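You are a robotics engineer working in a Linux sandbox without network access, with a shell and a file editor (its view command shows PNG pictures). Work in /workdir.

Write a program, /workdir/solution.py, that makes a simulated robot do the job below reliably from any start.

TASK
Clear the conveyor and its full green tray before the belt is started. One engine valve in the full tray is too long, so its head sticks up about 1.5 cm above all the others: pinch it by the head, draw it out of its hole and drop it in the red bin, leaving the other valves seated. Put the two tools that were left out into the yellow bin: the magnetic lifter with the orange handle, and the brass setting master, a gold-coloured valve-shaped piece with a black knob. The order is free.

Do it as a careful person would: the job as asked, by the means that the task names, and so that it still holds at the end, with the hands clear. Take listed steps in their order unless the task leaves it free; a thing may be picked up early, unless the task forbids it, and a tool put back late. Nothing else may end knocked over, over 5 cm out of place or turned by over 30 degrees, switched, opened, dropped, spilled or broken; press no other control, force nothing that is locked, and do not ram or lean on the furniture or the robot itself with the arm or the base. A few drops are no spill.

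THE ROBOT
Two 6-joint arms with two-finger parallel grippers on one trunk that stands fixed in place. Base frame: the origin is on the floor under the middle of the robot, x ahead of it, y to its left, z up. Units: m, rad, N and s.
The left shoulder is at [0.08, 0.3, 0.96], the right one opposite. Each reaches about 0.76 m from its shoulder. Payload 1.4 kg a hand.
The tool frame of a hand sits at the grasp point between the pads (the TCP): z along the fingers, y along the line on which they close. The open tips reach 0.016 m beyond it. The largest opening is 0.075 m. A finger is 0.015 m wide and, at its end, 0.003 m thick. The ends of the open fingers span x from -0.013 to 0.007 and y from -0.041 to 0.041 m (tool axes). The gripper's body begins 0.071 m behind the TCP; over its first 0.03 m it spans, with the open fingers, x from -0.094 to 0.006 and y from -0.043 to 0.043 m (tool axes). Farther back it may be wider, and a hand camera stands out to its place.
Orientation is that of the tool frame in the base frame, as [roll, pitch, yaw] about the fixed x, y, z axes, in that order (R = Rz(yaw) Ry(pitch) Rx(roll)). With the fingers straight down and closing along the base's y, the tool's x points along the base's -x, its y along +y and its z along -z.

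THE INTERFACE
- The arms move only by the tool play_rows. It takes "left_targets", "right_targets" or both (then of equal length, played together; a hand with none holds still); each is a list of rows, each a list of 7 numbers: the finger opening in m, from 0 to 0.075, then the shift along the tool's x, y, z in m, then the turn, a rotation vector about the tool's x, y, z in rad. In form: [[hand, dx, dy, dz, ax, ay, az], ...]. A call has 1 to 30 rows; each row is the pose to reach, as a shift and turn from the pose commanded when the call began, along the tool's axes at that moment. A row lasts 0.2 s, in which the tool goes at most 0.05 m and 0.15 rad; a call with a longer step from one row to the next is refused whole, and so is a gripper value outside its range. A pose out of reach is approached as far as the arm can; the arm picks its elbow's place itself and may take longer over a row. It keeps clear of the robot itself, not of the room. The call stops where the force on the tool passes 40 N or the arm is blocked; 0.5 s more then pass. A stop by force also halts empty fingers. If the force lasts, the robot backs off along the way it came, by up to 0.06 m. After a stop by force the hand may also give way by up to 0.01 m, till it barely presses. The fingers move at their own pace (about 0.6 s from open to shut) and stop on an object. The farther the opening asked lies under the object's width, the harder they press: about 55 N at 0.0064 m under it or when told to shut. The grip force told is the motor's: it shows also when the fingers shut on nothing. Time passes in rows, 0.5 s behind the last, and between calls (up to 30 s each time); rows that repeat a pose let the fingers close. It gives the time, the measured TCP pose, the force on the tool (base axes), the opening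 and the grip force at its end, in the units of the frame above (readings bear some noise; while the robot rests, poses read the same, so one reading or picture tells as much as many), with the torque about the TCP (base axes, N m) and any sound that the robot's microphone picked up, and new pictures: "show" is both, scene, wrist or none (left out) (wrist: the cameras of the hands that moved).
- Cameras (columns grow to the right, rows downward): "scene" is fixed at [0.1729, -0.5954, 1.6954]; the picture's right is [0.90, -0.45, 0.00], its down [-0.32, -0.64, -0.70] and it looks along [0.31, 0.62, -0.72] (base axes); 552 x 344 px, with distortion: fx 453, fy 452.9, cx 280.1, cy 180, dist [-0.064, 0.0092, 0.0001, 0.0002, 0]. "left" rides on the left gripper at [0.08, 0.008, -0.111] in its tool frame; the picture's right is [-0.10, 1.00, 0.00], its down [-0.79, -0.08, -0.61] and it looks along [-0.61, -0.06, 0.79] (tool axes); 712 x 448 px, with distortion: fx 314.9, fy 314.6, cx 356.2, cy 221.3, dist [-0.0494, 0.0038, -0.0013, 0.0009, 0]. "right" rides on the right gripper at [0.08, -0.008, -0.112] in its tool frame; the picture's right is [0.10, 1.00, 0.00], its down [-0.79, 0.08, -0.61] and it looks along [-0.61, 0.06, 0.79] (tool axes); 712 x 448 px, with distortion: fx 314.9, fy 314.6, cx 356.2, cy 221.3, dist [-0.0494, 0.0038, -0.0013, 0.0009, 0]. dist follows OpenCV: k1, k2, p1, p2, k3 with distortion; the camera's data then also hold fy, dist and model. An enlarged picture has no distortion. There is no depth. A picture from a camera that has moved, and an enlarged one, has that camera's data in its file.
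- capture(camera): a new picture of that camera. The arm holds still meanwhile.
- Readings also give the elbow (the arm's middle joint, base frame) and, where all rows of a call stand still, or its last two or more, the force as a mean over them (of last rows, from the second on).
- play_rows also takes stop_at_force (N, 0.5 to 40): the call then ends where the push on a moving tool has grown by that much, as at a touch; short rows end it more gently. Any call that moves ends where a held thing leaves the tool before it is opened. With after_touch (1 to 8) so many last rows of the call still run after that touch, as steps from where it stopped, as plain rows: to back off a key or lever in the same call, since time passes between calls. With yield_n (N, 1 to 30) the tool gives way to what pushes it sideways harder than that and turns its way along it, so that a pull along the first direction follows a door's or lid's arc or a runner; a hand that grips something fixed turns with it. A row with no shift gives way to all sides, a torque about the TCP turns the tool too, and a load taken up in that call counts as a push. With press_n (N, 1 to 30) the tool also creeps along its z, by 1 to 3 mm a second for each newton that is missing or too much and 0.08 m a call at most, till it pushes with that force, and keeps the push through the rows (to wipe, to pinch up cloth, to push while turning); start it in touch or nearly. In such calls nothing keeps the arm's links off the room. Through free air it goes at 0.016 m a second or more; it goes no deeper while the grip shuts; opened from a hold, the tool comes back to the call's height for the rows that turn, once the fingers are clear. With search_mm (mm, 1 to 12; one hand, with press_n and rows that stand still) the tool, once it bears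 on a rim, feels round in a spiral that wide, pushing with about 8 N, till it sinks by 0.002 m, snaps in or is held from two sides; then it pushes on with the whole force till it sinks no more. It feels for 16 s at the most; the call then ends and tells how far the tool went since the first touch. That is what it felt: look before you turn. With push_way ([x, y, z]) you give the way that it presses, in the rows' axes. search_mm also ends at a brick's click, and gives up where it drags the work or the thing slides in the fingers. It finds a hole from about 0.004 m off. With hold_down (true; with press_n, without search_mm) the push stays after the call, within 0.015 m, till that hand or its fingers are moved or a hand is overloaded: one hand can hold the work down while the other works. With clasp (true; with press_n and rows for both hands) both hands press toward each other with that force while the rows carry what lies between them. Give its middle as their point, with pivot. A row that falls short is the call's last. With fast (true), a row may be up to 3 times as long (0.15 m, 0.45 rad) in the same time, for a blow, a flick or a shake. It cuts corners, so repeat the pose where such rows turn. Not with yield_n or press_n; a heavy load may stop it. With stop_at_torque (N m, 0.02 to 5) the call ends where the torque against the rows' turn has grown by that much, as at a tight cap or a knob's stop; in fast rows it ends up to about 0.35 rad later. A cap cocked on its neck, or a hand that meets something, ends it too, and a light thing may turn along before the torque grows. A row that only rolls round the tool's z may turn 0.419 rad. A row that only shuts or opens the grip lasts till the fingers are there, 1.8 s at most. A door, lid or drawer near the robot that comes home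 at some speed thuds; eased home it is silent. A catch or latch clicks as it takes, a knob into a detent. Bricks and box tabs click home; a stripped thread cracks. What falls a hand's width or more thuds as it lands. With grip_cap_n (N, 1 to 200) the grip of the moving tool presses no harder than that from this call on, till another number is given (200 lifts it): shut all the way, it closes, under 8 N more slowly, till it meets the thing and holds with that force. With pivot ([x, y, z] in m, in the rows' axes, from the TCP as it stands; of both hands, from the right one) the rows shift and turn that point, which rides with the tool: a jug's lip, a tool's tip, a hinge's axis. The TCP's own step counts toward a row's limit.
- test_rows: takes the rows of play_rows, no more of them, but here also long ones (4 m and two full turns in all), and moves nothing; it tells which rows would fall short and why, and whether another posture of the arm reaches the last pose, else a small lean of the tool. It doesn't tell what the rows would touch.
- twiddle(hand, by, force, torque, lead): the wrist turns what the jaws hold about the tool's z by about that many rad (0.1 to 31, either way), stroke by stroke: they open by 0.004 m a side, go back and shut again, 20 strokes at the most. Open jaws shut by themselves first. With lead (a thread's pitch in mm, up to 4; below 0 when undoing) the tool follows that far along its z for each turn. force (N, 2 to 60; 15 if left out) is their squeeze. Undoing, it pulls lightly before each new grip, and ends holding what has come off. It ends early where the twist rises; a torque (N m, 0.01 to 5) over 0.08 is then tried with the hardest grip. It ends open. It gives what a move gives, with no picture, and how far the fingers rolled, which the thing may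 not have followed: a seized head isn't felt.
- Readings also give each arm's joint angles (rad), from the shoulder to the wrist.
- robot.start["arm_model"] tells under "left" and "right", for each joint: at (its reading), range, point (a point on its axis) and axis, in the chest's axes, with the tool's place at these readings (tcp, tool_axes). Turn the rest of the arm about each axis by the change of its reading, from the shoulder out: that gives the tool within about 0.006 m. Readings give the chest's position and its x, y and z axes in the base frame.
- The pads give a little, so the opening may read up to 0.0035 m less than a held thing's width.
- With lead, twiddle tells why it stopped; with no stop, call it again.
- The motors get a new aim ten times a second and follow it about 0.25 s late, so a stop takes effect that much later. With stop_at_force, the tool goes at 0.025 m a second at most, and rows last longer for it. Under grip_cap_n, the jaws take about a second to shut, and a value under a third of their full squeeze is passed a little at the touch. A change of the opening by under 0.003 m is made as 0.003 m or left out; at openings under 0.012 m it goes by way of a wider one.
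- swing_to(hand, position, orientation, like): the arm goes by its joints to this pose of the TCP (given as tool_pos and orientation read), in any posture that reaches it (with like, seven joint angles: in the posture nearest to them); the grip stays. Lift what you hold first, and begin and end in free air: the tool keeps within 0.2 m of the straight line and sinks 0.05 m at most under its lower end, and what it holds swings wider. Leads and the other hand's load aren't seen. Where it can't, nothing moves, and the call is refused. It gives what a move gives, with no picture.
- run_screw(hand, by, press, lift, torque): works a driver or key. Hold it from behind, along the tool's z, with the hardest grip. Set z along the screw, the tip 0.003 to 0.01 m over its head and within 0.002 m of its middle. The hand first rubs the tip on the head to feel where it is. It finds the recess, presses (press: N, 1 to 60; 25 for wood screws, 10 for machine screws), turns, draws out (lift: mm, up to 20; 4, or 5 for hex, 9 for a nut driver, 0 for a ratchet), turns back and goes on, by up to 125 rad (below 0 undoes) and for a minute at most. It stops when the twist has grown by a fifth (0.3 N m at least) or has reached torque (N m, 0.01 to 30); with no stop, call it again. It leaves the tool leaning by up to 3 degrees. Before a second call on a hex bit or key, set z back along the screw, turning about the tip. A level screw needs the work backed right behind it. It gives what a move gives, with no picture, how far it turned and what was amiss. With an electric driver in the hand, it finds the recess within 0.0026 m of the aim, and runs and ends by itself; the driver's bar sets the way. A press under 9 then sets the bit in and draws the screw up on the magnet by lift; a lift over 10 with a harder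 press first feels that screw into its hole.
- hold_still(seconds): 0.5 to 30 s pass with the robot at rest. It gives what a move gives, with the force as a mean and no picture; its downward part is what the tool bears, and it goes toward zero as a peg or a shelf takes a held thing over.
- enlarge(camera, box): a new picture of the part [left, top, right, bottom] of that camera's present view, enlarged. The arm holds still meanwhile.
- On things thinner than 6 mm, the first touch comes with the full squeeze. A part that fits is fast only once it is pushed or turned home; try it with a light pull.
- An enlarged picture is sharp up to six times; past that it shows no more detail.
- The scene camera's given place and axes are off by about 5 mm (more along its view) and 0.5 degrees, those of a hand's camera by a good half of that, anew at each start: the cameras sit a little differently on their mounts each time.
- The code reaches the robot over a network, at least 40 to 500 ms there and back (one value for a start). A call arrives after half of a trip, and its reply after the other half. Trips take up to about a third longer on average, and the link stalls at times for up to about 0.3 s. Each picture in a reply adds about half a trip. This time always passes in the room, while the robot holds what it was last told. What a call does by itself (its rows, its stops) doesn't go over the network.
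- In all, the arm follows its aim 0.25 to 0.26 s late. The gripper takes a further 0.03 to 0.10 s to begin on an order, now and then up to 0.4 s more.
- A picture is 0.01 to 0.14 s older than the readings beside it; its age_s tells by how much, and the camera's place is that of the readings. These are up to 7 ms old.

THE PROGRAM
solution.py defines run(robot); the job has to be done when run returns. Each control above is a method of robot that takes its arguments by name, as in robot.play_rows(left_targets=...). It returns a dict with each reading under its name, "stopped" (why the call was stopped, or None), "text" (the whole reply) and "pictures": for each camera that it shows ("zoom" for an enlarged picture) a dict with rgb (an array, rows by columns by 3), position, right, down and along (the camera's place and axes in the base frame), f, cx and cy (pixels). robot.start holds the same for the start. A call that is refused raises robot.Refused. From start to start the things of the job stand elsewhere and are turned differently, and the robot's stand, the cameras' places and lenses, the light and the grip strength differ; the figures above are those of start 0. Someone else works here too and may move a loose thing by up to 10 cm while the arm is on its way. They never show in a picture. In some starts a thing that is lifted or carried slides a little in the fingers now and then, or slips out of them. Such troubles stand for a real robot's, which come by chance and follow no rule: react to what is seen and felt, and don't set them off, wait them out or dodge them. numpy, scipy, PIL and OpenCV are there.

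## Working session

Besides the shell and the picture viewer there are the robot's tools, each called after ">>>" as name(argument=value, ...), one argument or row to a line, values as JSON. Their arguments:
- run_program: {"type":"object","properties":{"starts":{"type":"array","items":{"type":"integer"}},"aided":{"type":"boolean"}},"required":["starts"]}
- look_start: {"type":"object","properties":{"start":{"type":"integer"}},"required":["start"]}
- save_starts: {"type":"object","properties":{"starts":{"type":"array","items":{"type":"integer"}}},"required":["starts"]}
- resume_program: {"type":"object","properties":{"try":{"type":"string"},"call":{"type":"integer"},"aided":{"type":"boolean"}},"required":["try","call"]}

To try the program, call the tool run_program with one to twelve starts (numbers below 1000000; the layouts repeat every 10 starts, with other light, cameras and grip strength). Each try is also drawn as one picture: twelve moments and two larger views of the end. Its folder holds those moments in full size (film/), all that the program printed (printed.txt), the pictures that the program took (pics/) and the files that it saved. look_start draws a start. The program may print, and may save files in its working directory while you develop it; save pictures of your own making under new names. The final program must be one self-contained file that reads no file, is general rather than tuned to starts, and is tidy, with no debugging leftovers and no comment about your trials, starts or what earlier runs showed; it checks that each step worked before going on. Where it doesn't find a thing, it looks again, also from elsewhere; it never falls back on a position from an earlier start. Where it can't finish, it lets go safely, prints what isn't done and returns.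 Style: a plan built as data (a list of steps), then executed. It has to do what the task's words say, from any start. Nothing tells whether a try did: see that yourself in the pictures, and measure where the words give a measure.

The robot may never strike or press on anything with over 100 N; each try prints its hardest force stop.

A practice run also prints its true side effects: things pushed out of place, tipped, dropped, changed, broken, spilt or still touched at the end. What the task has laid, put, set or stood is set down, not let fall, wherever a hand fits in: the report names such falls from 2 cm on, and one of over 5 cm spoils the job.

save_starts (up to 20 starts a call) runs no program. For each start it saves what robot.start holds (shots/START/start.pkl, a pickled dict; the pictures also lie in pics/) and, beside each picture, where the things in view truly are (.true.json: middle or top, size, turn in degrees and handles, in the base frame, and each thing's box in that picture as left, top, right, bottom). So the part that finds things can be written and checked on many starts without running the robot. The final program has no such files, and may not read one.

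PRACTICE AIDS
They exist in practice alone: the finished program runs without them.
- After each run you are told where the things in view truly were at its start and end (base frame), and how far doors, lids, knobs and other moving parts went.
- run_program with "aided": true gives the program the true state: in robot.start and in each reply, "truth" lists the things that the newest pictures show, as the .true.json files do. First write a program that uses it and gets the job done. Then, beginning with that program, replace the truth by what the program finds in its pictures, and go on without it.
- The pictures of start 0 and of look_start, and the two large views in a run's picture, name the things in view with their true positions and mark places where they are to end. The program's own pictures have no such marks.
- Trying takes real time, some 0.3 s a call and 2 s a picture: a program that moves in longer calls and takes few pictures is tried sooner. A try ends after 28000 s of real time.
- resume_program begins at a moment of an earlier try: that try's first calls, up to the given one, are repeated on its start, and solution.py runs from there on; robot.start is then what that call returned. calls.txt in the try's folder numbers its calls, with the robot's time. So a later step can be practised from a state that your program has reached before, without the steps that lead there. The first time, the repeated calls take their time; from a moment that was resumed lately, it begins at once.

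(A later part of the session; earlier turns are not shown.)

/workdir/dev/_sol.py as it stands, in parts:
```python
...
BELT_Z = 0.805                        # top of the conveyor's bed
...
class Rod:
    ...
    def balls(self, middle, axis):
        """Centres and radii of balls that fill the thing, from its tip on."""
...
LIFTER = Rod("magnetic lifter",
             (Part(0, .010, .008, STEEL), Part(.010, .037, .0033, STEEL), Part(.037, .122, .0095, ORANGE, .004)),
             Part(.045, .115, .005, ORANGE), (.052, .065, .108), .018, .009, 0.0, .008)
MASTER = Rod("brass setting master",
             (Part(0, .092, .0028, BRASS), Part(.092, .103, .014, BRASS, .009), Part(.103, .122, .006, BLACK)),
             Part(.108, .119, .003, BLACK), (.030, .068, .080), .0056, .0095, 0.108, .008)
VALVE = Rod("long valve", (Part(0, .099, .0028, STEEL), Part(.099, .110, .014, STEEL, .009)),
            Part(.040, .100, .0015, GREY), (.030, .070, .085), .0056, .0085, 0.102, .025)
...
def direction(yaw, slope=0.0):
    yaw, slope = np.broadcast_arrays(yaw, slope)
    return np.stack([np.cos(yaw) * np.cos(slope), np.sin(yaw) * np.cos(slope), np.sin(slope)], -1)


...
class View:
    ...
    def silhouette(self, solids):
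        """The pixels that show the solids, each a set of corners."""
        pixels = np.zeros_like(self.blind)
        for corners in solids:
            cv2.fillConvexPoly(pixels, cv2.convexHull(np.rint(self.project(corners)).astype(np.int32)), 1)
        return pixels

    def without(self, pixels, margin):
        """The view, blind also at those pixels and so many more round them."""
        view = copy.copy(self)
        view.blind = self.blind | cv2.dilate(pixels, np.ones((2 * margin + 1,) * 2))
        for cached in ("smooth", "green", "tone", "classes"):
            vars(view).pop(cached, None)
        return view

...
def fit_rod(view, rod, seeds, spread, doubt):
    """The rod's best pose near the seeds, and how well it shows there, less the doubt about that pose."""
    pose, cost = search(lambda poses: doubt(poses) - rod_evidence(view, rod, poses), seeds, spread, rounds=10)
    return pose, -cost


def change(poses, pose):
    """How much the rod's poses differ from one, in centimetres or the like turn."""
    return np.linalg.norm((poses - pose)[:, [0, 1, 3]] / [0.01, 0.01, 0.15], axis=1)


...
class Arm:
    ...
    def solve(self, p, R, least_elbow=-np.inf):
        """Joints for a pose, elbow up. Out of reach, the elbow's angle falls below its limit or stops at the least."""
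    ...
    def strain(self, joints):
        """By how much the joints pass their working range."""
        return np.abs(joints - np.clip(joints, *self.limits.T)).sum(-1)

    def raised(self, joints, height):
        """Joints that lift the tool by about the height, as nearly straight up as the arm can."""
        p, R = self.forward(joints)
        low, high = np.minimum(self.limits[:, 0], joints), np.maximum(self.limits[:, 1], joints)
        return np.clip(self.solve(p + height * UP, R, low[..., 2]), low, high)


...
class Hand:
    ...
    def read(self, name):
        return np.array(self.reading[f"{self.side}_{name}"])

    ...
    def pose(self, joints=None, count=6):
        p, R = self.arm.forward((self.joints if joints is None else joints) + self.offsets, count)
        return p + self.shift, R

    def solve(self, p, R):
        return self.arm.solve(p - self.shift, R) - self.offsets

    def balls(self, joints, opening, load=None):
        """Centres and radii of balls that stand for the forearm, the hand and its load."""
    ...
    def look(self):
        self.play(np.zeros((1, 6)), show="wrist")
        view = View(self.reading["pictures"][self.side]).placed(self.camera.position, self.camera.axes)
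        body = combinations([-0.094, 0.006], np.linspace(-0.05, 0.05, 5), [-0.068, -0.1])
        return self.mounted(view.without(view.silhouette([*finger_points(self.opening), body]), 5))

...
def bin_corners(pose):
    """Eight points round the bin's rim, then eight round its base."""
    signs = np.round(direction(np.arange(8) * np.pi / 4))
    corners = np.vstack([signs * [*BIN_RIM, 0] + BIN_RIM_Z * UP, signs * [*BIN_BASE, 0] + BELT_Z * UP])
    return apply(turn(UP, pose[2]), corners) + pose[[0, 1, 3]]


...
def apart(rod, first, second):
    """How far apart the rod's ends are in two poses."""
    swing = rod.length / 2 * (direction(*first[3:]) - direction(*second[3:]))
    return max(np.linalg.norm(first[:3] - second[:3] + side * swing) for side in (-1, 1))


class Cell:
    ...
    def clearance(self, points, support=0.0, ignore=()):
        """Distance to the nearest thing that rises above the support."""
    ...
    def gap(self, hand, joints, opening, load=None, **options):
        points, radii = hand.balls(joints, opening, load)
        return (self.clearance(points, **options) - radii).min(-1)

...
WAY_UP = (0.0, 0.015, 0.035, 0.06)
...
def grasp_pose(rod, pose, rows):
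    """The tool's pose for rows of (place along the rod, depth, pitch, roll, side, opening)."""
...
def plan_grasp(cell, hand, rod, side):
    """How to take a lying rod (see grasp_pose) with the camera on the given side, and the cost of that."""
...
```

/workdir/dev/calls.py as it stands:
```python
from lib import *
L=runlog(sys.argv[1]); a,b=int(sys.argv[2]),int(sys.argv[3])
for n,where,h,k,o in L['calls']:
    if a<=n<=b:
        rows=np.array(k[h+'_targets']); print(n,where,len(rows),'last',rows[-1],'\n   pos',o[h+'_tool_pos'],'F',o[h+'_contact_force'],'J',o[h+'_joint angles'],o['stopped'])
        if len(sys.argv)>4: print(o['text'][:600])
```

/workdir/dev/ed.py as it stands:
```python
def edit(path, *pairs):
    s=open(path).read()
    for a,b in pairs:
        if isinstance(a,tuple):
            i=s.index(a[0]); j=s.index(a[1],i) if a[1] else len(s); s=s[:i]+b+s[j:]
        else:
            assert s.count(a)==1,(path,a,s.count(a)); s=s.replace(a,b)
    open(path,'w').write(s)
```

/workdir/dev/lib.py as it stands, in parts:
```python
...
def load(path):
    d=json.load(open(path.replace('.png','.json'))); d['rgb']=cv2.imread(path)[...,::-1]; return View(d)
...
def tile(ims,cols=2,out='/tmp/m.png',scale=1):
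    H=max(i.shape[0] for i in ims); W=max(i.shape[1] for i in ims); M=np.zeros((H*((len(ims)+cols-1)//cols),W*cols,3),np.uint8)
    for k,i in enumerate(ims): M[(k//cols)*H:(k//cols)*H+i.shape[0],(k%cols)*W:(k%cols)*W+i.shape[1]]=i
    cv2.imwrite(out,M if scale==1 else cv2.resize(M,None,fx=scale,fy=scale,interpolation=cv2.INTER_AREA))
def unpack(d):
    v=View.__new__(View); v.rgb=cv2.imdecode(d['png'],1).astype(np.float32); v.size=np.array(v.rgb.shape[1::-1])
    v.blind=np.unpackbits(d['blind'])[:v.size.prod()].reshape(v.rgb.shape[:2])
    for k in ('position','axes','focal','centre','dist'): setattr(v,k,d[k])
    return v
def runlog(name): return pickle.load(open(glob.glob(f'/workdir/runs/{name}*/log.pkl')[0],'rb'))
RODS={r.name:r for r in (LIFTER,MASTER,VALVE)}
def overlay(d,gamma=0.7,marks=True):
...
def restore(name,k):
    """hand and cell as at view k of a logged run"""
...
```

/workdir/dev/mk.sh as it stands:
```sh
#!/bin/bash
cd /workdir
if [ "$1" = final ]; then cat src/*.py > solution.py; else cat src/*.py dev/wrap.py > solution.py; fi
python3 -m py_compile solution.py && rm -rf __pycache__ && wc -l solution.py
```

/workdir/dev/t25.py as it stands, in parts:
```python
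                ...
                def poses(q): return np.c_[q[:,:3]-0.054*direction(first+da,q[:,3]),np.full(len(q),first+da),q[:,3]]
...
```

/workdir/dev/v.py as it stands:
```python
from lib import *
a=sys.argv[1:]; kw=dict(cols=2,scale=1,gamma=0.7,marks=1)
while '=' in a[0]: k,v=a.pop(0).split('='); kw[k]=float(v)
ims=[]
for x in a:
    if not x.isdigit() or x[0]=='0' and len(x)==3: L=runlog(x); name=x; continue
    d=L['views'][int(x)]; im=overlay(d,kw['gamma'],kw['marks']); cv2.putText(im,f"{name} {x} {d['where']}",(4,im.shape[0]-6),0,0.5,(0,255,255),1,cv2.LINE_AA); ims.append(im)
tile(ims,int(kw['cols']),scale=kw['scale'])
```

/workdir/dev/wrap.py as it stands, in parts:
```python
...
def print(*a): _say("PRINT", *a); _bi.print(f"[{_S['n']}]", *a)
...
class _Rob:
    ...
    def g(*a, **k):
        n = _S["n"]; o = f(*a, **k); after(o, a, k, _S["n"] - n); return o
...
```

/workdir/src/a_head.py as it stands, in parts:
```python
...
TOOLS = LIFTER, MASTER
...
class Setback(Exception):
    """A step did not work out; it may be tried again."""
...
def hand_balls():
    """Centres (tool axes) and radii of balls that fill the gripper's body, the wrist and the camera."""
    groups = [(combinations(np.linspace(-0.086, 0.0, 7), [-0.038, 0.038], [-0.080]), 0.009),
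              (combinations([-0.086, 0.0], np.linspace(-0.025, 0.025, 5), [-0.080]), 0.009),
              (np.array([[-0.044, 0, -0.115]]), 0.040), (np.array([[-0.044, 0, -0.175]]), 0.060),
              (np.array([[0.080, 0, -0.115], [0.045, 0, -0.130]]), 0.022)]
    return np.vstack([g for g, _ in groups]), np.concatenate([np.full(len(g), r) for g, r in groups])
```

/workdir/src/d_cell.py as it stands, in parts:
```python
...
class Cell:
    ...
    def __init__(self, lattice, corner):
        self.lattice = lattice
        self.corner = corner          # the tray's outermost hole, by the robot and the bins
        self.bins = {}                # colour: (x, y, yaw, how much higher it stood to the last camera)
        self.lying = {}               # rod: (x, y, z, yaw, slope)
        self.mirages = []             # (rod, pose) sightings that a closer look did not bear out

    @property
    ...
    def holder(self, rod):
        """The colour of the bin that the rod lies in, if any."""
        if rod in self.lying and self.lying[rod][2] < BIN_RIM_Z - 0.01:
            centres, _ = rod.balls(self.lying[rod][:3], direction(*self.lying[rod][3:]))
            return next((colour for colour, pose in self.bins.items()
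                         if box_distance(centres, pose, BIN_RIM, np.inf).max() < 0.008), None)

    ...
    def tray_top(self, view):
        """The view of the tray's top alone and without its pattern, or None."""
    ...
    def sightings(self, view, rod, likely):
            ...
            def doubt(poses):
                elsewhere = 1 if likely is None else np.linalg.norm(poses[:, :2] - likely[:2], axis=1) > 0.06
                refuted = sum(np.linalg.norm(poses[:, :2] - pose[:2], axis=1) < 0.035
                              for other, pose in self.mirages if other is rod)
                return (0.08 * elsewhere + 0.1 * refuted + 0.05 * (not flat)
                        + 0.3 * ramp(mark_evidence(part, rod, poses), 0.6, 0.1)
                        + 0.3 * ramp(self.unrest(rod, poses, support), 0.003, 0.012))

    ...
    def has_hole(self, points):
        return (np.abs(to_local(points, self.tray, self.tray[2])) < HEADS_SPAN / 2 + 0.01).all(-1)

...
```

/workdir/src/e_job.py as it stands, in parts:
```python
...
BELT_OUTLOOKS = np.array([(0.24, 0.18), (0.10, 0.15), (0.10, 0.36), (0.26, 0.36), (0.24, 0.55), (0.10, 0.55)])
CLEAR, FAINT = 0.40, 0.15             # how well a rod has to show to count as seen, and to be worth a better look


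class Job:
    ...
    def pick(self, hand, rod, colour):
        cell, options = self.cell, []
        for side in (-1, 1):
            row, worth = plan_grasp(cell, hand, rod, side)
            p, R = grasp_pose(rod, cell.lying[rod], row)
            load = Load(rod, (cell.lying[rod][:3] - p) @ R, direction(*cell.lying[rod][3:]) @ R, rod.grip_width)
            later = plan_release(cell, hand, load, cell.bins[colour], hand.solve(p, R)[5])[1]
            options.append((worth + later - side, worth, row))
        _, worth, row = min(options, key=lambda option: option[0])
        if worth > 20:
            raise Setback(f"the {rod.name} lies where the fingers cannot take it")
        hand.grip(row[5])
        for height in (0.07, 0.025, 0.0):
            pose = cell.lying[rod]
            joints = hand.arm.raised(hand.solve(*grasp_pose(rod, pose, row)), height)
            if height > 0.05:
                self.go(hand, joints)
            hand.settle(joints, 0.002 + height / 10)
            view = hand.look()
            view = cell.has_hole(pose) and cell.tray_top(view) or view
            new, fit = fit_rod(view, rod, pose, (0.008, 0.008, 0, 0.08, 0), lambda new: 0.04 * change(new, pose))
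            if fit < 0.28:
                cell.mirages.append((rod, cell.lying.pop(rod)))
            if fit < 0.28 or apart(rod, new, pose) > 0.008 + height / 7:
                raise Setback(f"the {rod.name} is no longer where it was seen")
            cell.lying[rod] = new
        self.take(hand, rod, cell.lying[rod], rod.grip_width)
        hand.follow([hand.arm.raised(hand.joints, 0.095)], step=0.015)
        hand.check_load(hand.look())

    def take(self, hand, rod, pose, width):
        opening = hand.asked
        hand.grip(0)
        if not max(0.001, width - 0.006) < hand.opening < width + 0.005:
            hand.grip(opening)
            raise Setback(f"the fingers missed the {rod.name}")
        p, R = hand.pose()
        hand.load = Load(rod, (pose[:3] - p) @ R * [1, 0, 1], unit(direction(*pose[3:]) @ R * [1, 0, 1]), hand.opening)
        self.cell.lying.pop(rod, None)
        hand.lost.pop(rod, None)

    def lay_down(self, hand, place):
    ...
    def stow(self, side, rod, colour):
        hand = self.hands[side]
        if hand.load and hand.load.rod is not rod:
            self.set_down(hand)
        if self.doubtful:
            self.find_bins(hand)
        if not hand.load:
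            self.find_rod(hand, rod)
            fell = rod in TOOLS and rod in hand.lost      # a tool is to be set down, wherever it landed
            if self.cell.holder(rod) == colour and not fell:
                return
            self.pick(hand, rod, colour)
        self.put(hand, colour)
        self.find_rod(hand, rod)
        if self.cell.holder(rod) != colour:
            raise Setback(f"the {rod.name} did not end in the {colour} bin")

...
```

View /tmp/m.png

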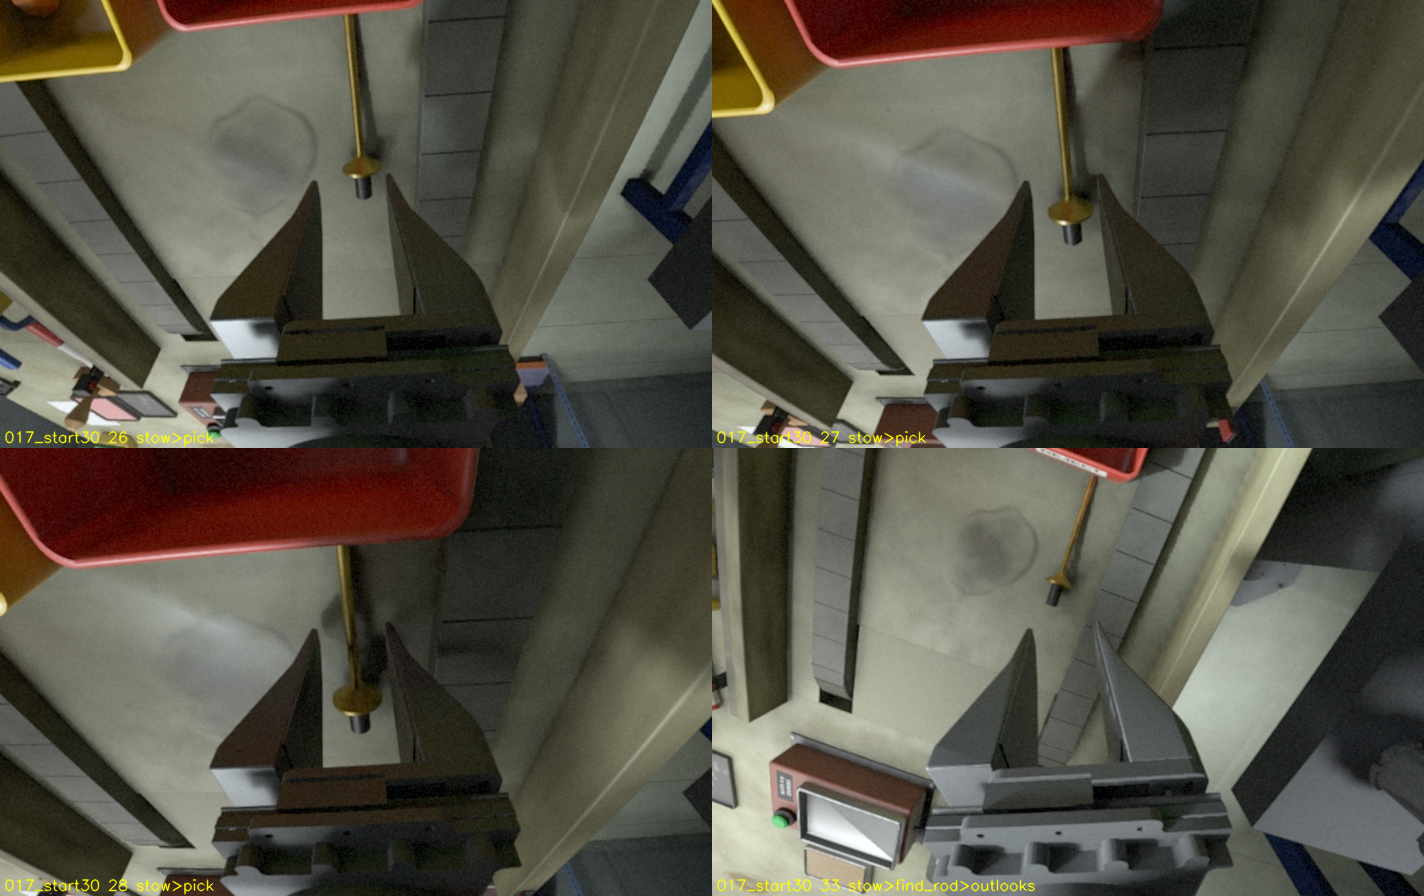

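```bash
cd /workdir/dev; python3 calls.py 017_start30 243 247 1 | cut -c1-330 | grep -v "^$" | grep -v "^left\|^chest\|^clock" | head -50; ls ../runs/017_start30/film; cat ../runs/01[2-7]*/dbg.txt | awk '/view .*stow>pick/{z=$(NF-1); sub(/\]/,"",z); getline; if ($0 ~ /fit_rod/ && $0 !~ /\[-0.0|\[ 0.0/) {n=($0~/magnet/)?"L":($0~/brass/)?"M":"V"; h=(z>0.87)?"hi":(z>0.835)?"mid":"lo"; print n,h,$NF}}' | sort | awk '{k=$1" "$2; a[k]=a[k]" "$3} END{for(k in a) print k":"a[k]}' | sort
```

```text
243 reject>stow>pick 1 last [0.018 0.    0.    0.    0.    0.    0.   ] 
   pos [0.5387, -0.0306, 0.8558] F [-7.4, -3.4, 3.5] J [0.559, 1.105, 0.0, 0.642, 1.042, 1.756, 0.115] None
right_tool_pos: [0.5387, -0.0306, 0.8558]
right_orientation: [-3.0, 0.37, -2.705]
right_contact_force: [-7.4, -3.4, 3.5]
right_mean force: [-6.85, -3.69, 2.92]
right_torque: [-0.2, 0.25, -0.03]
right_opening: 0.0182
right_grasp_force: 0.0
right_joint 
244 reject>stow>pick 4 last [ 0.018  0.011  0.002  0.033 -0.014 -0.009 -0.03 ] 
   pos [0.5398, -0.0282, 0.8579] F [3.4, 6.4, 17.7] J [0.56, 1.059, 0.0, 0.728, 0.97, 1.749, 0.103] None
right_tool_pos: [0.5398, -0.0282, 0.8579]
right_orientation: [-3.005, 0.4, -2.692]
right_contact_force: [3.4, 6.4, 17.7]
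right_torque: [-1.35, 1.84, -0.56]
right_opening: 0.0182
right_grasp_force: 0.0
right_joint angles: [0.56, 1.059, 0.0, 0.728, 0.97, 1.749, 0.103]
right_elbow: [0.2721,
245 reject>stow>pick 1 last [0.018 0.    0.    0.    0.    0.    0.   ] 
   pos [0.5397, -0.0282, 0.8578] F [3.5, 5.2, 14.9] J [0.56, 1.059, 0.0, 0.728, 0.97, 1.749, 0.103] None
right_tool_pos: [0.5397, -0.0282, 0.8578]
right_orientation: [-3.005, 0.4, -2.69]
right_contact_force: [3.5, 5.2, 14.9]
right_mean force: [3.27, 5.57, 16.57]
right_torque: [-1.27, 1.79, -0.54]
right_opening: 0.0182
right_grasp_force: 0.1
right_joint an
246 back_off 4 last [ 0.018 -0.006 -0.008 -0.048 -0.     0.     0.   ] 
   pos [0.539, -0.0294, 0.8622] F [5.0, 5.0, 2.3] J [0.559, 1.023, 0.0, 0.782, 0.941, 1.738, 0.096] None
right_tool_pos: [0.539, -0.0294, 0.8622]
right_orientation: [-3.014, 0.412, -2.686]
right_contact_force: [5.0, 5.0, 2.3]
right_torque: [-0.23, 0.23, -0.17]
right_opening: 0.0182
right_grasp_force: 0.1
right_joint angles: [0.559, 1.023, 0.0, 0.782, 0.941, 1.738, 0.096]
right_elbow: [0.26
247 back_off 4 last [ 0.018 -0.01  -0.007 -0.044 -0.     0.     0.   ] 
   pos [0.5276, -0.0433, 0.8858] F [-3.7, -1.9, -3.8] J [0.546, 1.018, 0.0, 0.686, 1.101, 1.738, 0.086] None
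right_tool_pos: [0.5276, -0.0433, 0.8858]
right_orientation: [-3.004, 0.349, -2.684]
right_contact_force: [-3.7, -1.9, -3.8]
right_torque: [0.0, -0.07, -0.03]
right_opening: 0.0182
right_grasp_force: 0.0
right_joint angles: [0.546, 1.018, 0.0, 0.686, 1.101, 1.738, 0.086]
right_elbow: [0.
00_0s.png
01_32s.png
02_87s.png
03_132s.png
04_186s.png
05_279s.png
06_360s.png
07_535s.png
08_636s.png
09_794s.png
10_1109s.png
11_1176s.png
L hi: 0.37 0.44 0.45 0.47 0.47 0.47 0.48 0.48 0.48 0.49 0.5 0.5 0.5 0.5 0.5 0.5 0.51 0.52 0.52 0.53 0.53 0.53 0.55 0.55 0.55 0.55 0.55 0.55 0.56 0.56 0.56 0.56 0.57 0.57 0.57 0.57 0.59 0.59 0.61 0.61 0.62 0.62 0.63
L lo: 0.28 0.46 0.47 0.47 0.48 0.48 0.48 0.49 0.49 0.49 0.49 0.49 0.5 0.5 0.5 0.5 0.5 0.51 0.51 0.51 0.52 0.52 0.52 0.52 0.52 0.52 0.53 0.53 0.53 0.53 0.53 0.53 0.53 0.53 0.53 0.53 0.53 0.54 0.54 0.54 0.55 0.55 0.55 0.55 0.55 0.55 0.56 0.56 0.56 0.58 0.58 0.6 0.63 0.67
L mid: 0.38 0.44 0.44 0.47 0.47 0.47 0.47 0.47 0.48 0.48 0.48 0.49 0.49 0.5 0.5 0.5 0.5 0.5 0.5 0.5 0.5 0.5 0.52 0.52 0.52 0.52 0.52 0.53 0.53 0.53 0.55 0.55 0.56 0.56 0.56 0.56 0.58 0.6 0.6 0.61 0.61 0.61 0.63
M hi: 0.39 0.45 0.48 0.48 0.51 0.54 0.55 0.56 0.57 0.6 0.62 0.63 0.63 0.63 0.64 0.65 0.65 0.65 0.66 0.66 0.66 0.67 0.68 0.68 0.69 0.69 0.7 0.7 0.7 0.71 0.71 0.71 0.71 0.71 0.71 0.72 0.72 0.73 0.73 0.73 0.73 0.74
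M lo: 0.26 0.28 0.31 0.32 0.35 0.37 0.37 0.4 0.41 0.43 0.47 0.47 0.59 0.59 0.62 0.64 0.64 0.64 0.65 0.65 0.65 0.65 0.65 0.66 0.66 0.67 0.67 0.67 0.67 0.67 0.67 0.68 0.68 0.68 0.68 0.68 0.68 0.68 0.68 0.69 0.69 0.69 0.69 0.69 0.7 0.71 0.73 0.73 0.73 0.73 0.73 0.73
M mid: 0.36 0.37 0.41 0.43 0.46 0.47 0.48 0.49 0.51 0.55 0.63 0.64 0.66 0.67 0.67 0.68 0.68 0.68 0.68 0.69 0.69 0.69 0.69 0.69 0.69 0.7 0.7 0.7 0.7 0.7 0.7 0.7 0.7 0.71 0.71 0.71 0.72 0.72 0.72 0.72 0.73
V hi: 0.38 0.4 0.41
V mid: 0.43 0.44 0.46
```

```bash
cd /workdir/dev; cat > t35.py <<'E'
from lib import *
h,cell,v,d=restore('017_start30',84)
L=runlog('017_start30')
for n,where,s,k,o in L['calls']:
    if 243<=n<=247:
        h.reading=o; pts,r=h.balls(h.joints,h.opening); g=cell.clearance(pts,BELT_Z)-r; i=np.argsort(g)[:4]
        p,R=h.pose(); print(n,p,[(round(g[j],3),((pts[j]-p)@R).round(3),pts[j].round(3)) for j in i[:3]])
print(cell.tray,cell.bins)
E
python3 t35.py; python3 v.py marks=1 017_start30 82 83 84 85
```

```text
243 [ 0.534 -0.027  0.858] [(np.float64(0.009), array([ 0.08 , -0.   , -0.115]), array([ 0.425, -0.067,  0.935])), (np.float64(0.01), array([-0.025,  0.015, -0.007]), array([ 0.547, -0.003,  0.872])), (np.float64(0.01), array([-0.019,  0.014,  0.   ]), array([ 0.545, -0.007,  0.863]))]
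244 [ 0.536 -0.025  0.86 ] [(np.float64(0.008), array([ 0.08 ,  0.   , -0.115]), array([ 0.425, -0.067,  0.934])), (np.float64(0.009), array([-0.019,  0.014,  0.   ]), array([ 0.546, -0.004,  0.865])), (np.float64(0.011), array([-0.013,  0.013,  0.008]), array([ 0.544, -0.008,  0.856]))]
245 [ 0.536 -0.025  0.86 ] [(np.float64(0.008), array([ 0.08 ,  0.   , -0.115]), array([ 0.425, -0.067,  0.934])), (np.float64(0.009), array([-0.019,  0.014,  0.   ]), array([ 0.546, -0.004,  0.865])), (np.float64(0.011), array([-0.013,  0.013,  0.008]), array([ 0.544, -0.008,  0.856]))]
246 [ 0.534 -0.025  0.864] [(np.float64(0.006), array([ 0.08 ,  0.   , -0.115]), array([ 0.422, -0.069,  0.937])), (np.float64(0.007), array([-0.019,  0.014,  0.   ]), array([ 0.543, -0.005,  0.87 ])), (np.float64(0.009), array([-0.013,  0.013,  0.008]), array([ 0.542, -0.008,  0.86 ]))]
247 [ 0.523 -0.04   0.888] [(np.float64(0.019), array([ 0.08 ,  0.   , -0.115]), array([ 0.416, -0.081,  0.968])), (np.float64(0.024), array([ 0.008, -0.031, -0.055]), array([ 0.511, -0.075,  0.939])), (np.float64(0.024), array([ 0.008, -0.03 , -0.05 ]), array([ 0.511, -0.074,  0.935]))]
[ 0.546 -0.344 -0.002] {'red': array([0.485, 0.077, 1.601, 0.004]), 'yellow': array([0.605, 0.092, 1.489, 0.006])}
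```

View /tmp/m.png

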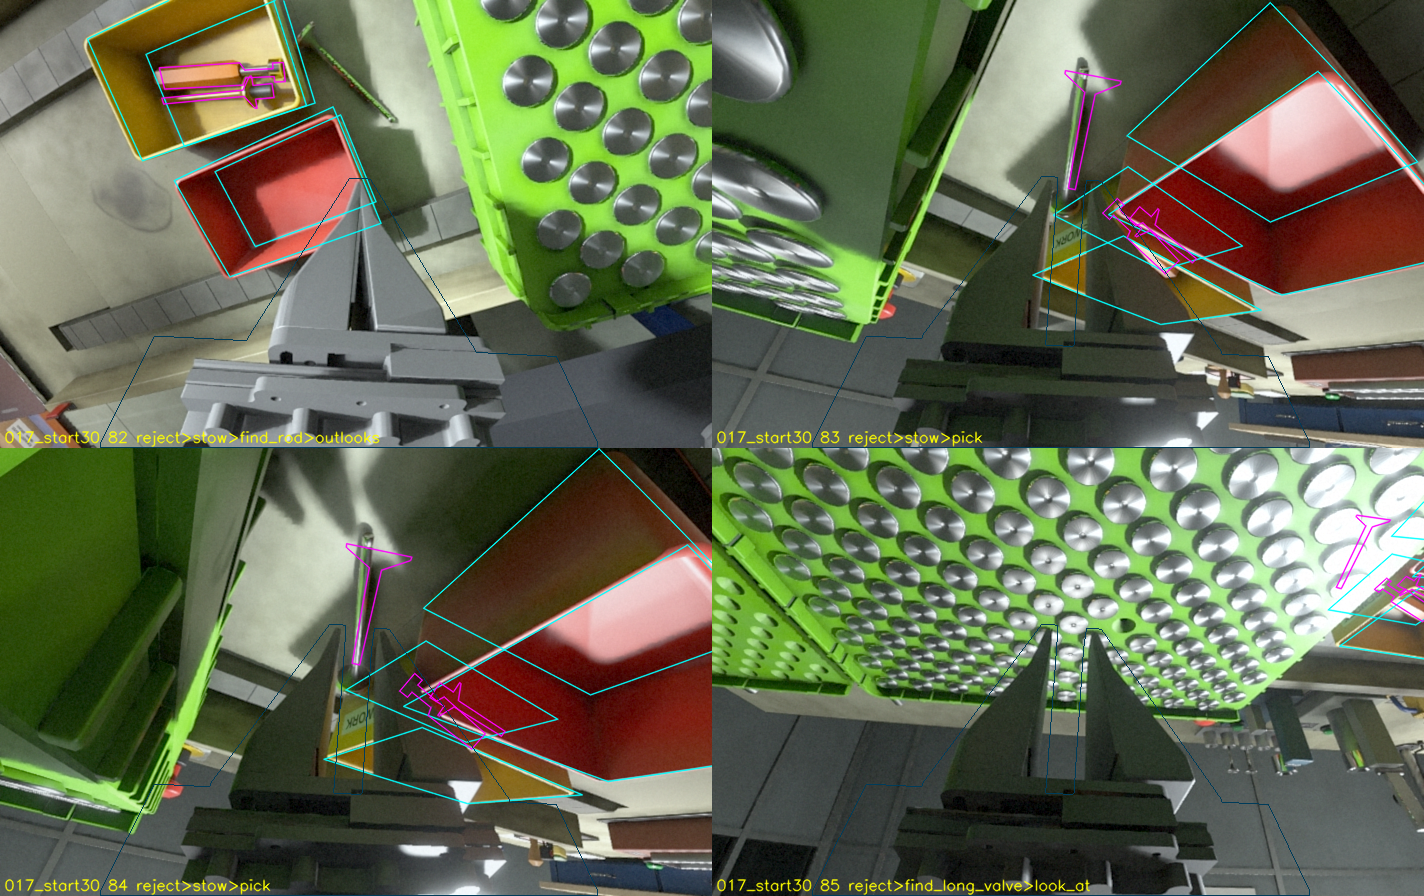

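```bash
cd /workdir/dev; cat > t36.py <<'E'
from lib import *
rng=np.random.default_rng(0); out={}
for f in sorted(glob.glob('/workdir/runs/01[3-7]*/log.pkl')):
    name=f.split('/')[-2]; L=pickle.load(open(f,'rb')); V=L['views']
    for k,d in enumerate(V):
        if not d['where'].endswith('pick') or d.get('load') or not d['cell']['lying']: continue
        p=d['pose'][0]; n,pose=min(d['cell']['lying'].items(),key=lambda t:np.linalg.norm(t[1][:2]-p[:2])); rod=RODS[n]
        if rod is VALVE or pose[2]>0.82: continue
        if rod is LIFTER and rng.random()<0.6: continue
        v=unpack(d['view']); m=v.without(v.silhouette([bin_corners(b) for b in d['cell']['bins'].values()]),6)
        h='hi' if p[2]>0.87 else 'mid' if p[2]>0.835 else 'lo'
        def f(v,pose): return fit_rod(v,rod,pose,(0.008,0.008,0,0.08,0),lambda new:0.04*change(new,pose))
        a,b=f(v,pose),f(m,pose)
        q=pose+np.r_[direction(pose[3]+rng.choice([-1,1])*rng.uniform(0.8,2.3))[:2]*rng.uniform(0.035,0.06),0,0,0]
        c,e=f(v,q),f(m,q)
        out.setdefault((n[:3],h),[]).append((a[1],b[1],c[1],e[1],apart(rod,a[0],b[0])*10))
for k in sorted(out):
    a=np.array(out[k]); print(k,len(a),'present',np.sort(a[:,0])[:5],'masked',np.sort(a[:,1])[:5],'absent',np.sort(a[:,2])[-4:],'masked',np.sort(a[:,3])[-4:],'shift',a[:,4].max()*100)
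E
time python3 t36.py
python3 - <<'E'
import cv2,numpy as np,glob
a=cv2.imread('/workdir/runs/017_start30/film/10_1109s.png'); print(a.shape); b=cv2.imread('/workdir/runs/017_start30/film/07_535s.png')
cv2.imwrite('/tmp/m.png',np.hstack([a,b]))
E
```

```text
('bra', 'hi') 38 present [0.48  0.48  0.507 0.539 0.555] masked [0.373 0.407 0.469 0.499 0.53 ] absent [0.091 0.094 0.096 0.131] masked [0.091 0.094 0.096 0.176] shift 3.9156633844207756
('bra', 'lo') 35 present [0.261 0.279 0.313 0.316 0.354] masked [0.28  0.315 0.32  0.341 0.366] absent [0.151 0.152 0.152 0.209] masked [0.152 0.154 0.2   0.209] shift 6.03446217613227
('bra', 'mid') 35 present [0.357 0.412 0.427 0.432 0.48 ] masked [0.357 0.401 0.424 0.476 0.478] absent [0.112 0.119 0.122 0.134] masked [0.118 0.122 0.137 0.151] shift 2.236031257794331
('mag', 'hi') 22 present [0.37  0.44  0.455 0.472 0.478] masked [0.2   0.37  0.413 0.472 0.478] absent [0.111 0.144 0.169 0.183] masked [0.144 0.169 0.183 0.192] shift 2.4926660756211296
('mag', 'lo') 17 present [0.441 0.483 0.485 0.486 0.498] masked [0.432 0.441 0.457 0.474 0.483] absent [0.161 0.161 0.19  0.222] masked [0.161 0.161 0.19  0.222] shift 5.139979257294529
('mag', 'mid') 16 present [0.375 0.441 0.49  0.498 0.502] masked [0.2   0.441 0.491 0.498 0.502] absent [0.12  0.137 0.14  0.147] masked [0.137 0.14  0.147 0.2  ] shift 2.507659196964754
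(400, 640, 3)
real	5m41.531s
user	5m37.617s
sys	0m3.843s
```

View /tmp/m.png

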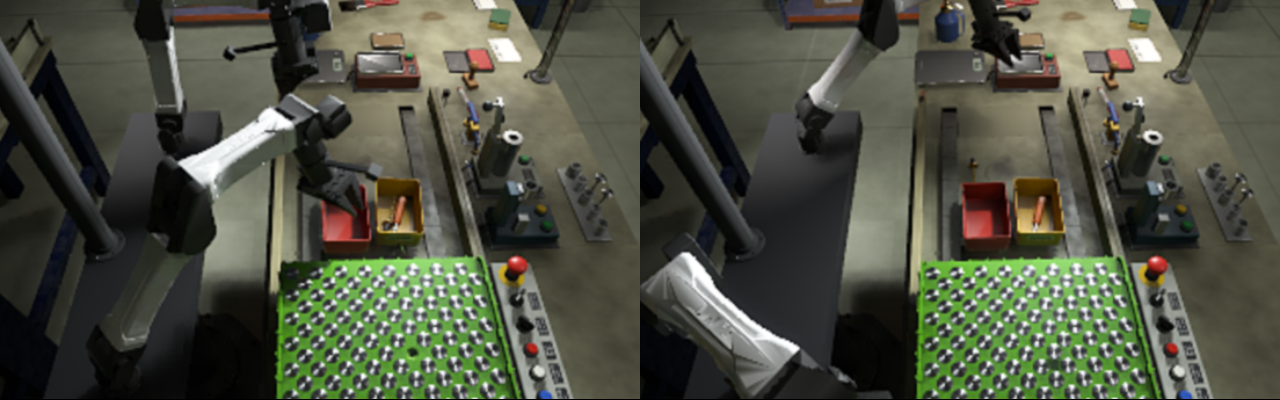

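```bash
cd /workdir; for s in 25 29 31; do echo == $s; grep -B12 -m1 "cannot take" runs/017_start$s/dbg.txt | grep -v "plan_release\|fit_bin" | cut -c1-150; done; cd dev; python3 - <<'E'
from lib import *
import re
ims=[]
for s,which in ((25,0),(29,0),(31,0),(31,5)):
    name=f'017_start{s}'; t=open(f'/workdir/runs/{name}/dbg.txt').read(); i=[m.start() for m in re.finditer('cannot take',t)][which]
    k=int(re.findall(r'view (\d+)',t[:i])[-1])+1; print(name,k); d=runlog(name)['views'][k]; ims.append(overlay(d))
tile(ims)
E
```

```text
== 25
[ 67  239.4]   truth brass setting master [0.553, 0.135, 0.814] -158.0 83
[ 68  241.4] SABOTAGE brass setting master [0.5609, 0.1398, 0.9197] 0.0
[ 68  241.4] PRINT put the master into the yellow bin: the brass setting master slipped out of the fingers
[ 70  245.6] view 25 stow>find_rod>outlooks [0.5234 0.1873 0.9779] 0.0
[ 70  245.6] fit_rod brass  [0.5388 0.1325 0.8145 1.7917 0.108 ] 0.47
[ 70  245.6] fit_rod brass  [ 0.5387  0.1326  0.8168  1.7875 -0.0077] 0.49
[ 70  245.6] plan_grasp left [ 0.08    0.0091  0.6493  0.2215 -1.      0.0356] 37.66
[ 70  245.6] plan_grasp left [ 0.0692  0.0046 -0.1376 -0.056   1.      0.0356] 50.3
[ 70  245.6] PRINT put the master into the yellow bin: the brass setting master lies where the fingers cannot take it
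== 29
[ 74  291.2]   truth brass setting master [0.588, 0.116, 0.818] 155.0 83
[ 75  292.9] SABOTAGE brass setting master [0.5823, 0.1523, 0.9182] 0.0
[ 75  292.9] PRINT put the master into the yellow bin: the brass setting master slipped out of the fingers
[ 77  297.7] view 28 stow>find_rod>outlooks [0.5226 0.1459 0.9872] 0.0
[ 77  297.7] fit_rod brass  [0.5735 0.116  0.8185 1.7487 0.108 ] 0.51
[ 77  297.7] fit_rod brass  [ 0.5729  0.1163  0.8296  1.7416 -0.2131] 0.41
[ 77  297.7] plan_grasp left [ 0.08    0.0073  0.2439 -0.0595 -1.      0.0356] 52.19
[ 77  297.7] plan_grasp left [ 0.0785  0.0096 -0.1717 -0.2632  1.      0.0236] 53.95
[ 77  297.7] PRINT put the master into the yellow bin: the brass setting master lies where the fingers cannot take it
== 31
[ 30  102.0] PRINT put the lifter into the yellow bin: the magnetic lifter slipped out of the fingers
[ 32  106.0] view 13 stow>find_rod>outlooks [0.5208 0.1405 1.0008] 0.0
[ 32  106.0] fit_rod magnet [0.5815 0.1014 0.8213 1.8801 0.    ] 0.56
[ 32  106.0] fit_rod magnet [0.5792 0.1042 0.8333 1.9239 0.3649] 0.4
[ 32  106.0] fit_rod brass  [0.4547 0.2195 0.8145 1.5962 0.108 ] 0.66
[ 32  106.0] fit_rod brass  [ 0.4582  0.2211  0.8307  1.6719 -0.2378] 0.43
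[ 32  106.0] plan_grasp left [ 0.0817  0.0092  0.3577  0.0099 -1.      0.0452] 78.95
[ 32  106.0] plan_grasp left [ 0.0618  0.0102 -0.5395 -0.0197  1.      0.0454] 56.07
[ 32  106.0] PRINT put the lifter into the yellow bin: the magnetic lifter lies where the fingers cannot take it
017_start25 26
017_start29 29
017_start31 14
017_start31 24
```

View /tmp/m.png

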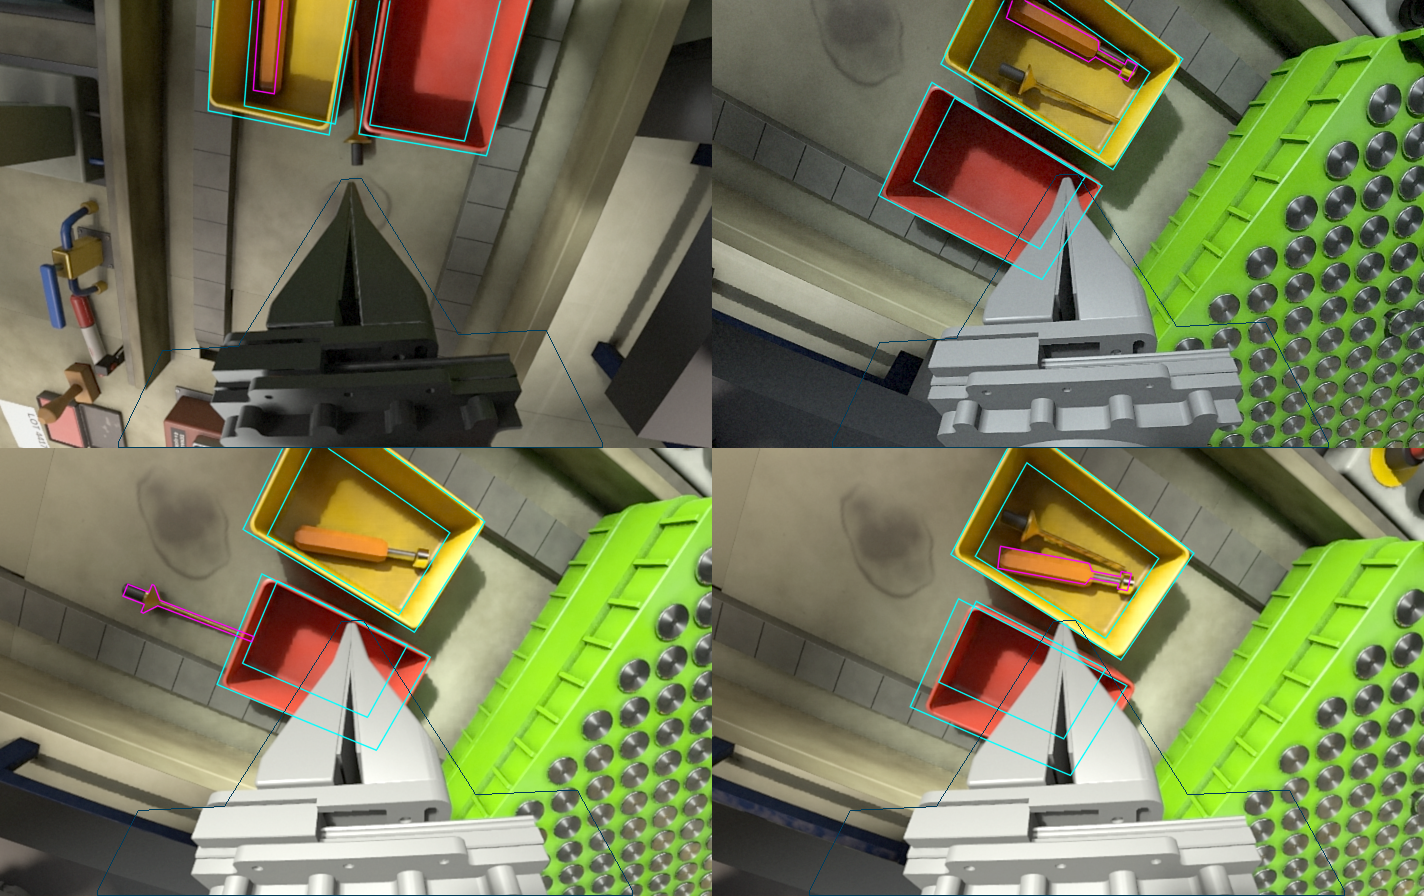

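```bash
cd /workdir/dev; cat > t37.py <<'E'
from lib import *
cases=[('017_start25',26,MASTER,[0.5387,0.1326,0.8168,1.7875,-0.0077]),('017_start29',29,MASTER,[0.5735,0.116,0.8185,1.7487,0.108]),('017_start31',14,LIFTER,[0.5815,0.1014,0.8213,1.8801,0.])]
for name,k,rod,pose in cases:
    h,cell,v,d=restore(name,k); cell.lying[rod]=pose=np.array(pose); print(name,cell.bins)
    for side in (-1,1):
        row,w=plan_grasp(cell,h,rod,side); j=h.solve(*grasp_pose(rod,pose,row)); print(side,row,round(w,1),'strain',h.arm.strain(j))
        centres, sizes = rod.balls(pose[:3], direction(*pose[3:])); support=(centres[:, 2] - sizes).min()
        print('  gaps',[round(float(cell.gap(h,h.arm.raised(j,z),row[5],support=support,ignore=[rod])),4) for z in WAY_UP],'shut',cell.gap(h,j,rod.grip_width,support=support,ignore=[rod]))
        # brute force
        rng=np.random.default_rng(0); low=np.array([rod.grip_span[0],0.004,-0.7,-1,side,rod.grip_width+0.012]); high=np.array([rod.grip_span[2],0.0125,0.7,1,side,rod.grip_width+0.014])
        rows=rng.uniform(low,high,(4000,6)); J=h.solve(*grasp_pose(rod,pose,rows))
        g=np.min([cell.gap(h,h.arm.raised(J,z),rows[:,5],support=support,ignore=[rod]) for z in WAY_UP],0); st=h.arm.strain(J)
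        i=np.argsort(-g)[:3]; print('  best gaps',[(rows[a],g[a].round(4),st[a].round(2)) for a in i[:2]]); g[st>0.01]=-1; i=g.argmax(); print('  in reach',rows[i],g[i])
E
python3 t37.py
```

```text
017_start25 {'red': array([ 0.477,  0.079,  1.592, -0.   ]), 'yellow': array([ 0.6  ,  0.084,  1.554, -0.001])}
-1 [ 0.08   0.009  0.649  0.217 -1.     0.036] 37.6 strain 0.0
  gaps [0.0002, 0.0002, 0.0004, 0.0014] shut 0.0039996421528171065
  best gaps [(array([ 0.03 ,  0.01 , -0.653,  0.988, -1.   ,  0.019]), np.float64(0.0139), np.float64(5.3)), (array([ 0.035,  0.008, -0.679,  0.994, -1.   ,  0.019]), np.float64(0.0097), np.float64(5.26))]
  in reach [ 0.078  0.008  0.503 -0.422 -1.     0.019] 0.0005449083577730774
1 [ 0.068  0.005 -0.007 -0.122  1.     0.035] 50.2 strain 0.0
  gaps [0.0002, 0.0006, 0.0004, 0.0038] shut 0.00021680425541617272
  best gaps [(array([0.034, 0.01 , 0.418, 0.994, 1.   , 0.018]), np.float64(0.0121), np.float64(5.26)), (array([0.035, 0.008, 0.528, 0.972, 1.   , 0.018]), np.float64(0.0096), np.float64(5.22))]
  in reach [ 0.043  0.005 -0.046 -0.845  1.     0.019] 0.0004635048418984197
017_start29 {'red': array([ 0.475,  0.131,  1.569, -0.   ]), 'yellow': array([ 0.594,  0.131,  1.577, -0.   ])}
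-1 [ 0.08   0.007  0.243 -0.062 -1.     0.036] 52.2 strain 0.0
  gaps [0.0003, 0.0003, 0.0005, 0.0025] shut 0.001259428263094496
  best gaps [(array([ 0.03 ,  0.01 , -0.653,  0.988, -1.   ,  0.019]), np.float64(0.1113), np.float64(6.52)), (array([ 0.035,  0.008, -0.679,  0.994, -1.   ,  0.019]), np.float64(0.1047), np.float64(6.47))]
  in reach [ 0.057  0.012  0.388 -0.103 -1.     0.019] 0.0006928098266037782
1 [ 0.079  0.009 -0.228 -0.22   1.     0.022] 53.8 strain 0.0
  gaps [0.001, 0.0011, 0.0012, 0.0022] shut 0.0005103474510909658
  best gaps [(array([0.034, 0.01 , 0.418, 0.994, 1.   , 0.018]), np.float64(0.1123), np.float64(6.42)), (array([0.035, 0.008, 0.528, 0.972, 1.   , 0.018]), np.float64(0.1072), np.float64(6.39))]
  in reach [ 0.043  0.01  -0.655 -0.125  1.     0.018] 0.0015512733583695855
017_start31 {'red': array([0.473, 0.085, 1.563, 0.   ]), 'yellow': array([0.595, 0.105, 1.494, 0.003])}
-1 [ 0.074  0.009  0.374  0.002 -1.     0.048] 79.4 strain 0.2547655982781203
  gaps [0.0003, 0.0003, 0.0003, 0.0099] shut 0.00038598905743159355
  best gaps [(array([ 0.052,  0.01 , -0.653,  0.988, -1.   ,  0.031]), np.float64(0.0815), np.float64(6.25)), (array([ 0.057,  0.008, -0.679,  0.994, -1.   ,  0.031]), np.float64(0.0752), np.float64(6.2))]
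  in reach [ 0.105  0.012  0.641 -0.943 -1.     0.03 ] -0.0015781038197797692
1 [ 0.068  0.01  -0.543 -0.007  1.     0.041] 56.1 strain 0.0
  gaps [0.0005, 0.0007, 0.0006, 0.0008] shut 0.001076338032190309
  best gaps [(array([0.057, 0.01 , 0.418, 0.994, 1.   , 0.03 ]), np.float64(0.089), np.float64(6.17)), (array([0.058, 0.008, 0.528, 0.972, 1.   , 0.031]), np.float64(0.0877), np.float64(6.17))]
  in reach [ 0.056  0.006 -0.333 -0.199  1.     0.03 ] 0.0014796718737749444
```

```bash
cd /workdir/dev; python3 - <<'E'
from ed import edit
edit('/workdir/src/a_head.py',
("""(np.array([[0.080, 0, -0.115], [0.045, 0, -0.130]]), 0.022)]""",
 """(np.array([[0.045, 0, -0.130]]), 0.022), (np.array([[0.085, 0, -0.118]]), 0.032)]"""))
edit('/workdir/src/d_cell.py',
("""        self.mirages = []             # (rod, pose) sightings that a closer look did not bear out
""","""        self.mirages = {}             # rod: the last sighting that a closer look did not bear out
"""),
("""                refuted = sum(np.linalg.norm(poses[:, :2] - pose[:2], axis=1) < 0.035
                              for other, pose in self.mirages if other is rod)
""","""                refuted = rod in self.mirages and np.linalg.norm(poses[:, :2] - self.mirages[rod][:2], axis=1) < 0.025
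"""))
edit('/workdir/src/e_job.py',
(("""            view = hand.look()
            view = cell.has_hole(pose)""","""        self.take(hand, rod, cell.lying[rod], rod.grip_width)"""),
"""            view = hand.look()
            if cell.has_hole(pose):
                view = cell.tray_top(view) or view
            new, fit = fit_rod(view, rod, pose, (0.008, 0.008, 0, 0.08, 0), lambda new: 0.04 * change(new, pose))
            if fit > STILL_THERE:
                cell.lying[rod] = new
            elif height:              # right down there, the fingers hide too much to tell
                cell.mirages[rod] = cell.lying.pop(rod)
            if rod not in cell.lying or apart(rod, cell.lying[rod], pose) > 0.008 + height / 7:
                raise Setback(f"the {rod.name} is no longer where it was seen")
"""),
("""CLEAR, FAINT = 0.40, 0.15             # how well a rod has to show to count as seen, and to be worth a better look
""","""# How well a rod has to show: to count as found, to be taken as still in its place, to be worth a better look.
CLEAR, STILL_THERE, FAINT = 0.40, 0.25, 0.15
"""),
("""            fell = rod in TOOLS and rod in hand.lost      # a tool is to be set down, wherever it landed
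            if self.cell.holder(rod) == colour and not fell:
""","""            fell = hand.lost.pop(rod, None) is not None
            if self.cell.holder(rod) == colour and not (fell and rod in TOOLS):      # a tool is to be set down
"""),
("""        self.cell.lying.pop(rod, None)
        hand.lost.pop(rod, None)
""","""        self.cell.lying.pop(rod, None)
"""))
E
sed -n '/def pick/,/def take/p' ../src/e_job.py; ./mk.sh
```

```text
    def pick(self, hand, rod, colour):
        cell, options = self.cell, []
        for side in (-1, 1):
            row, worth = plan_grasp(cell, hand, rod, side)
            p, R = grasp_pose(rod, cell.lying[rod], row)
            load = Load(rod, (cell.lying[rod][:3] - p) @ R, direction(*cell.lying[rod][3:]) @ R, rod.grip_width)
            later = plan_release(cell, hand, load, cell.bins[colour], hand.solve(p, R)[5])[1]
            options.append((worth + later - side, worth, row))
        _, worth, row = min(options, key=lambda option: option[0])
        if worth > 20:
            raise Setback(f"the {rod.name} lies where the fingers cannot take it")
        hand.grip(row[5])
        for height in (0.07, 0.025, 0.0):
            pose = cell.lying[rod]
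            joints = hand.arm.raised(hand.solve(*grasp_pose(rod, pose, row)), height)
            if height > 0.05:
                self.go(hand, joints)
            hand.settle(joints, 0.002 + height / 10)
            view = hand.look()
            if cell.has_hole(pose):
                view = cell.tray_top(view) or view
            new, fit = fit_rod(view, rod, pose, (0.008, 0.008, 0, 0.08, 0), lambda new: 0.04 * change(new, pose))
            if fit > STILL_THERE:
                cell.lying[rod] = new
            elif height:              # right down there, the fingers hide too much to tell
                cell.mirages[rod] = cell.lying.pop(rod)
            if rod not in cell.lying or apart(rod, cell.lying[rod], pose) > 0.008 + height / 7:
                raise Setback(f"the {rod.name} is no longer where it was seen")
        self.take(hand, rod, cell.lying[rod], rod.grip_width)
        hand.follow([hand.arm.raised(hand.joints, 0.095)], step=0.015)
        hand.check_load(hand.look())

    def take(self, hand, rod, pose, width):
1515 solution.py
```

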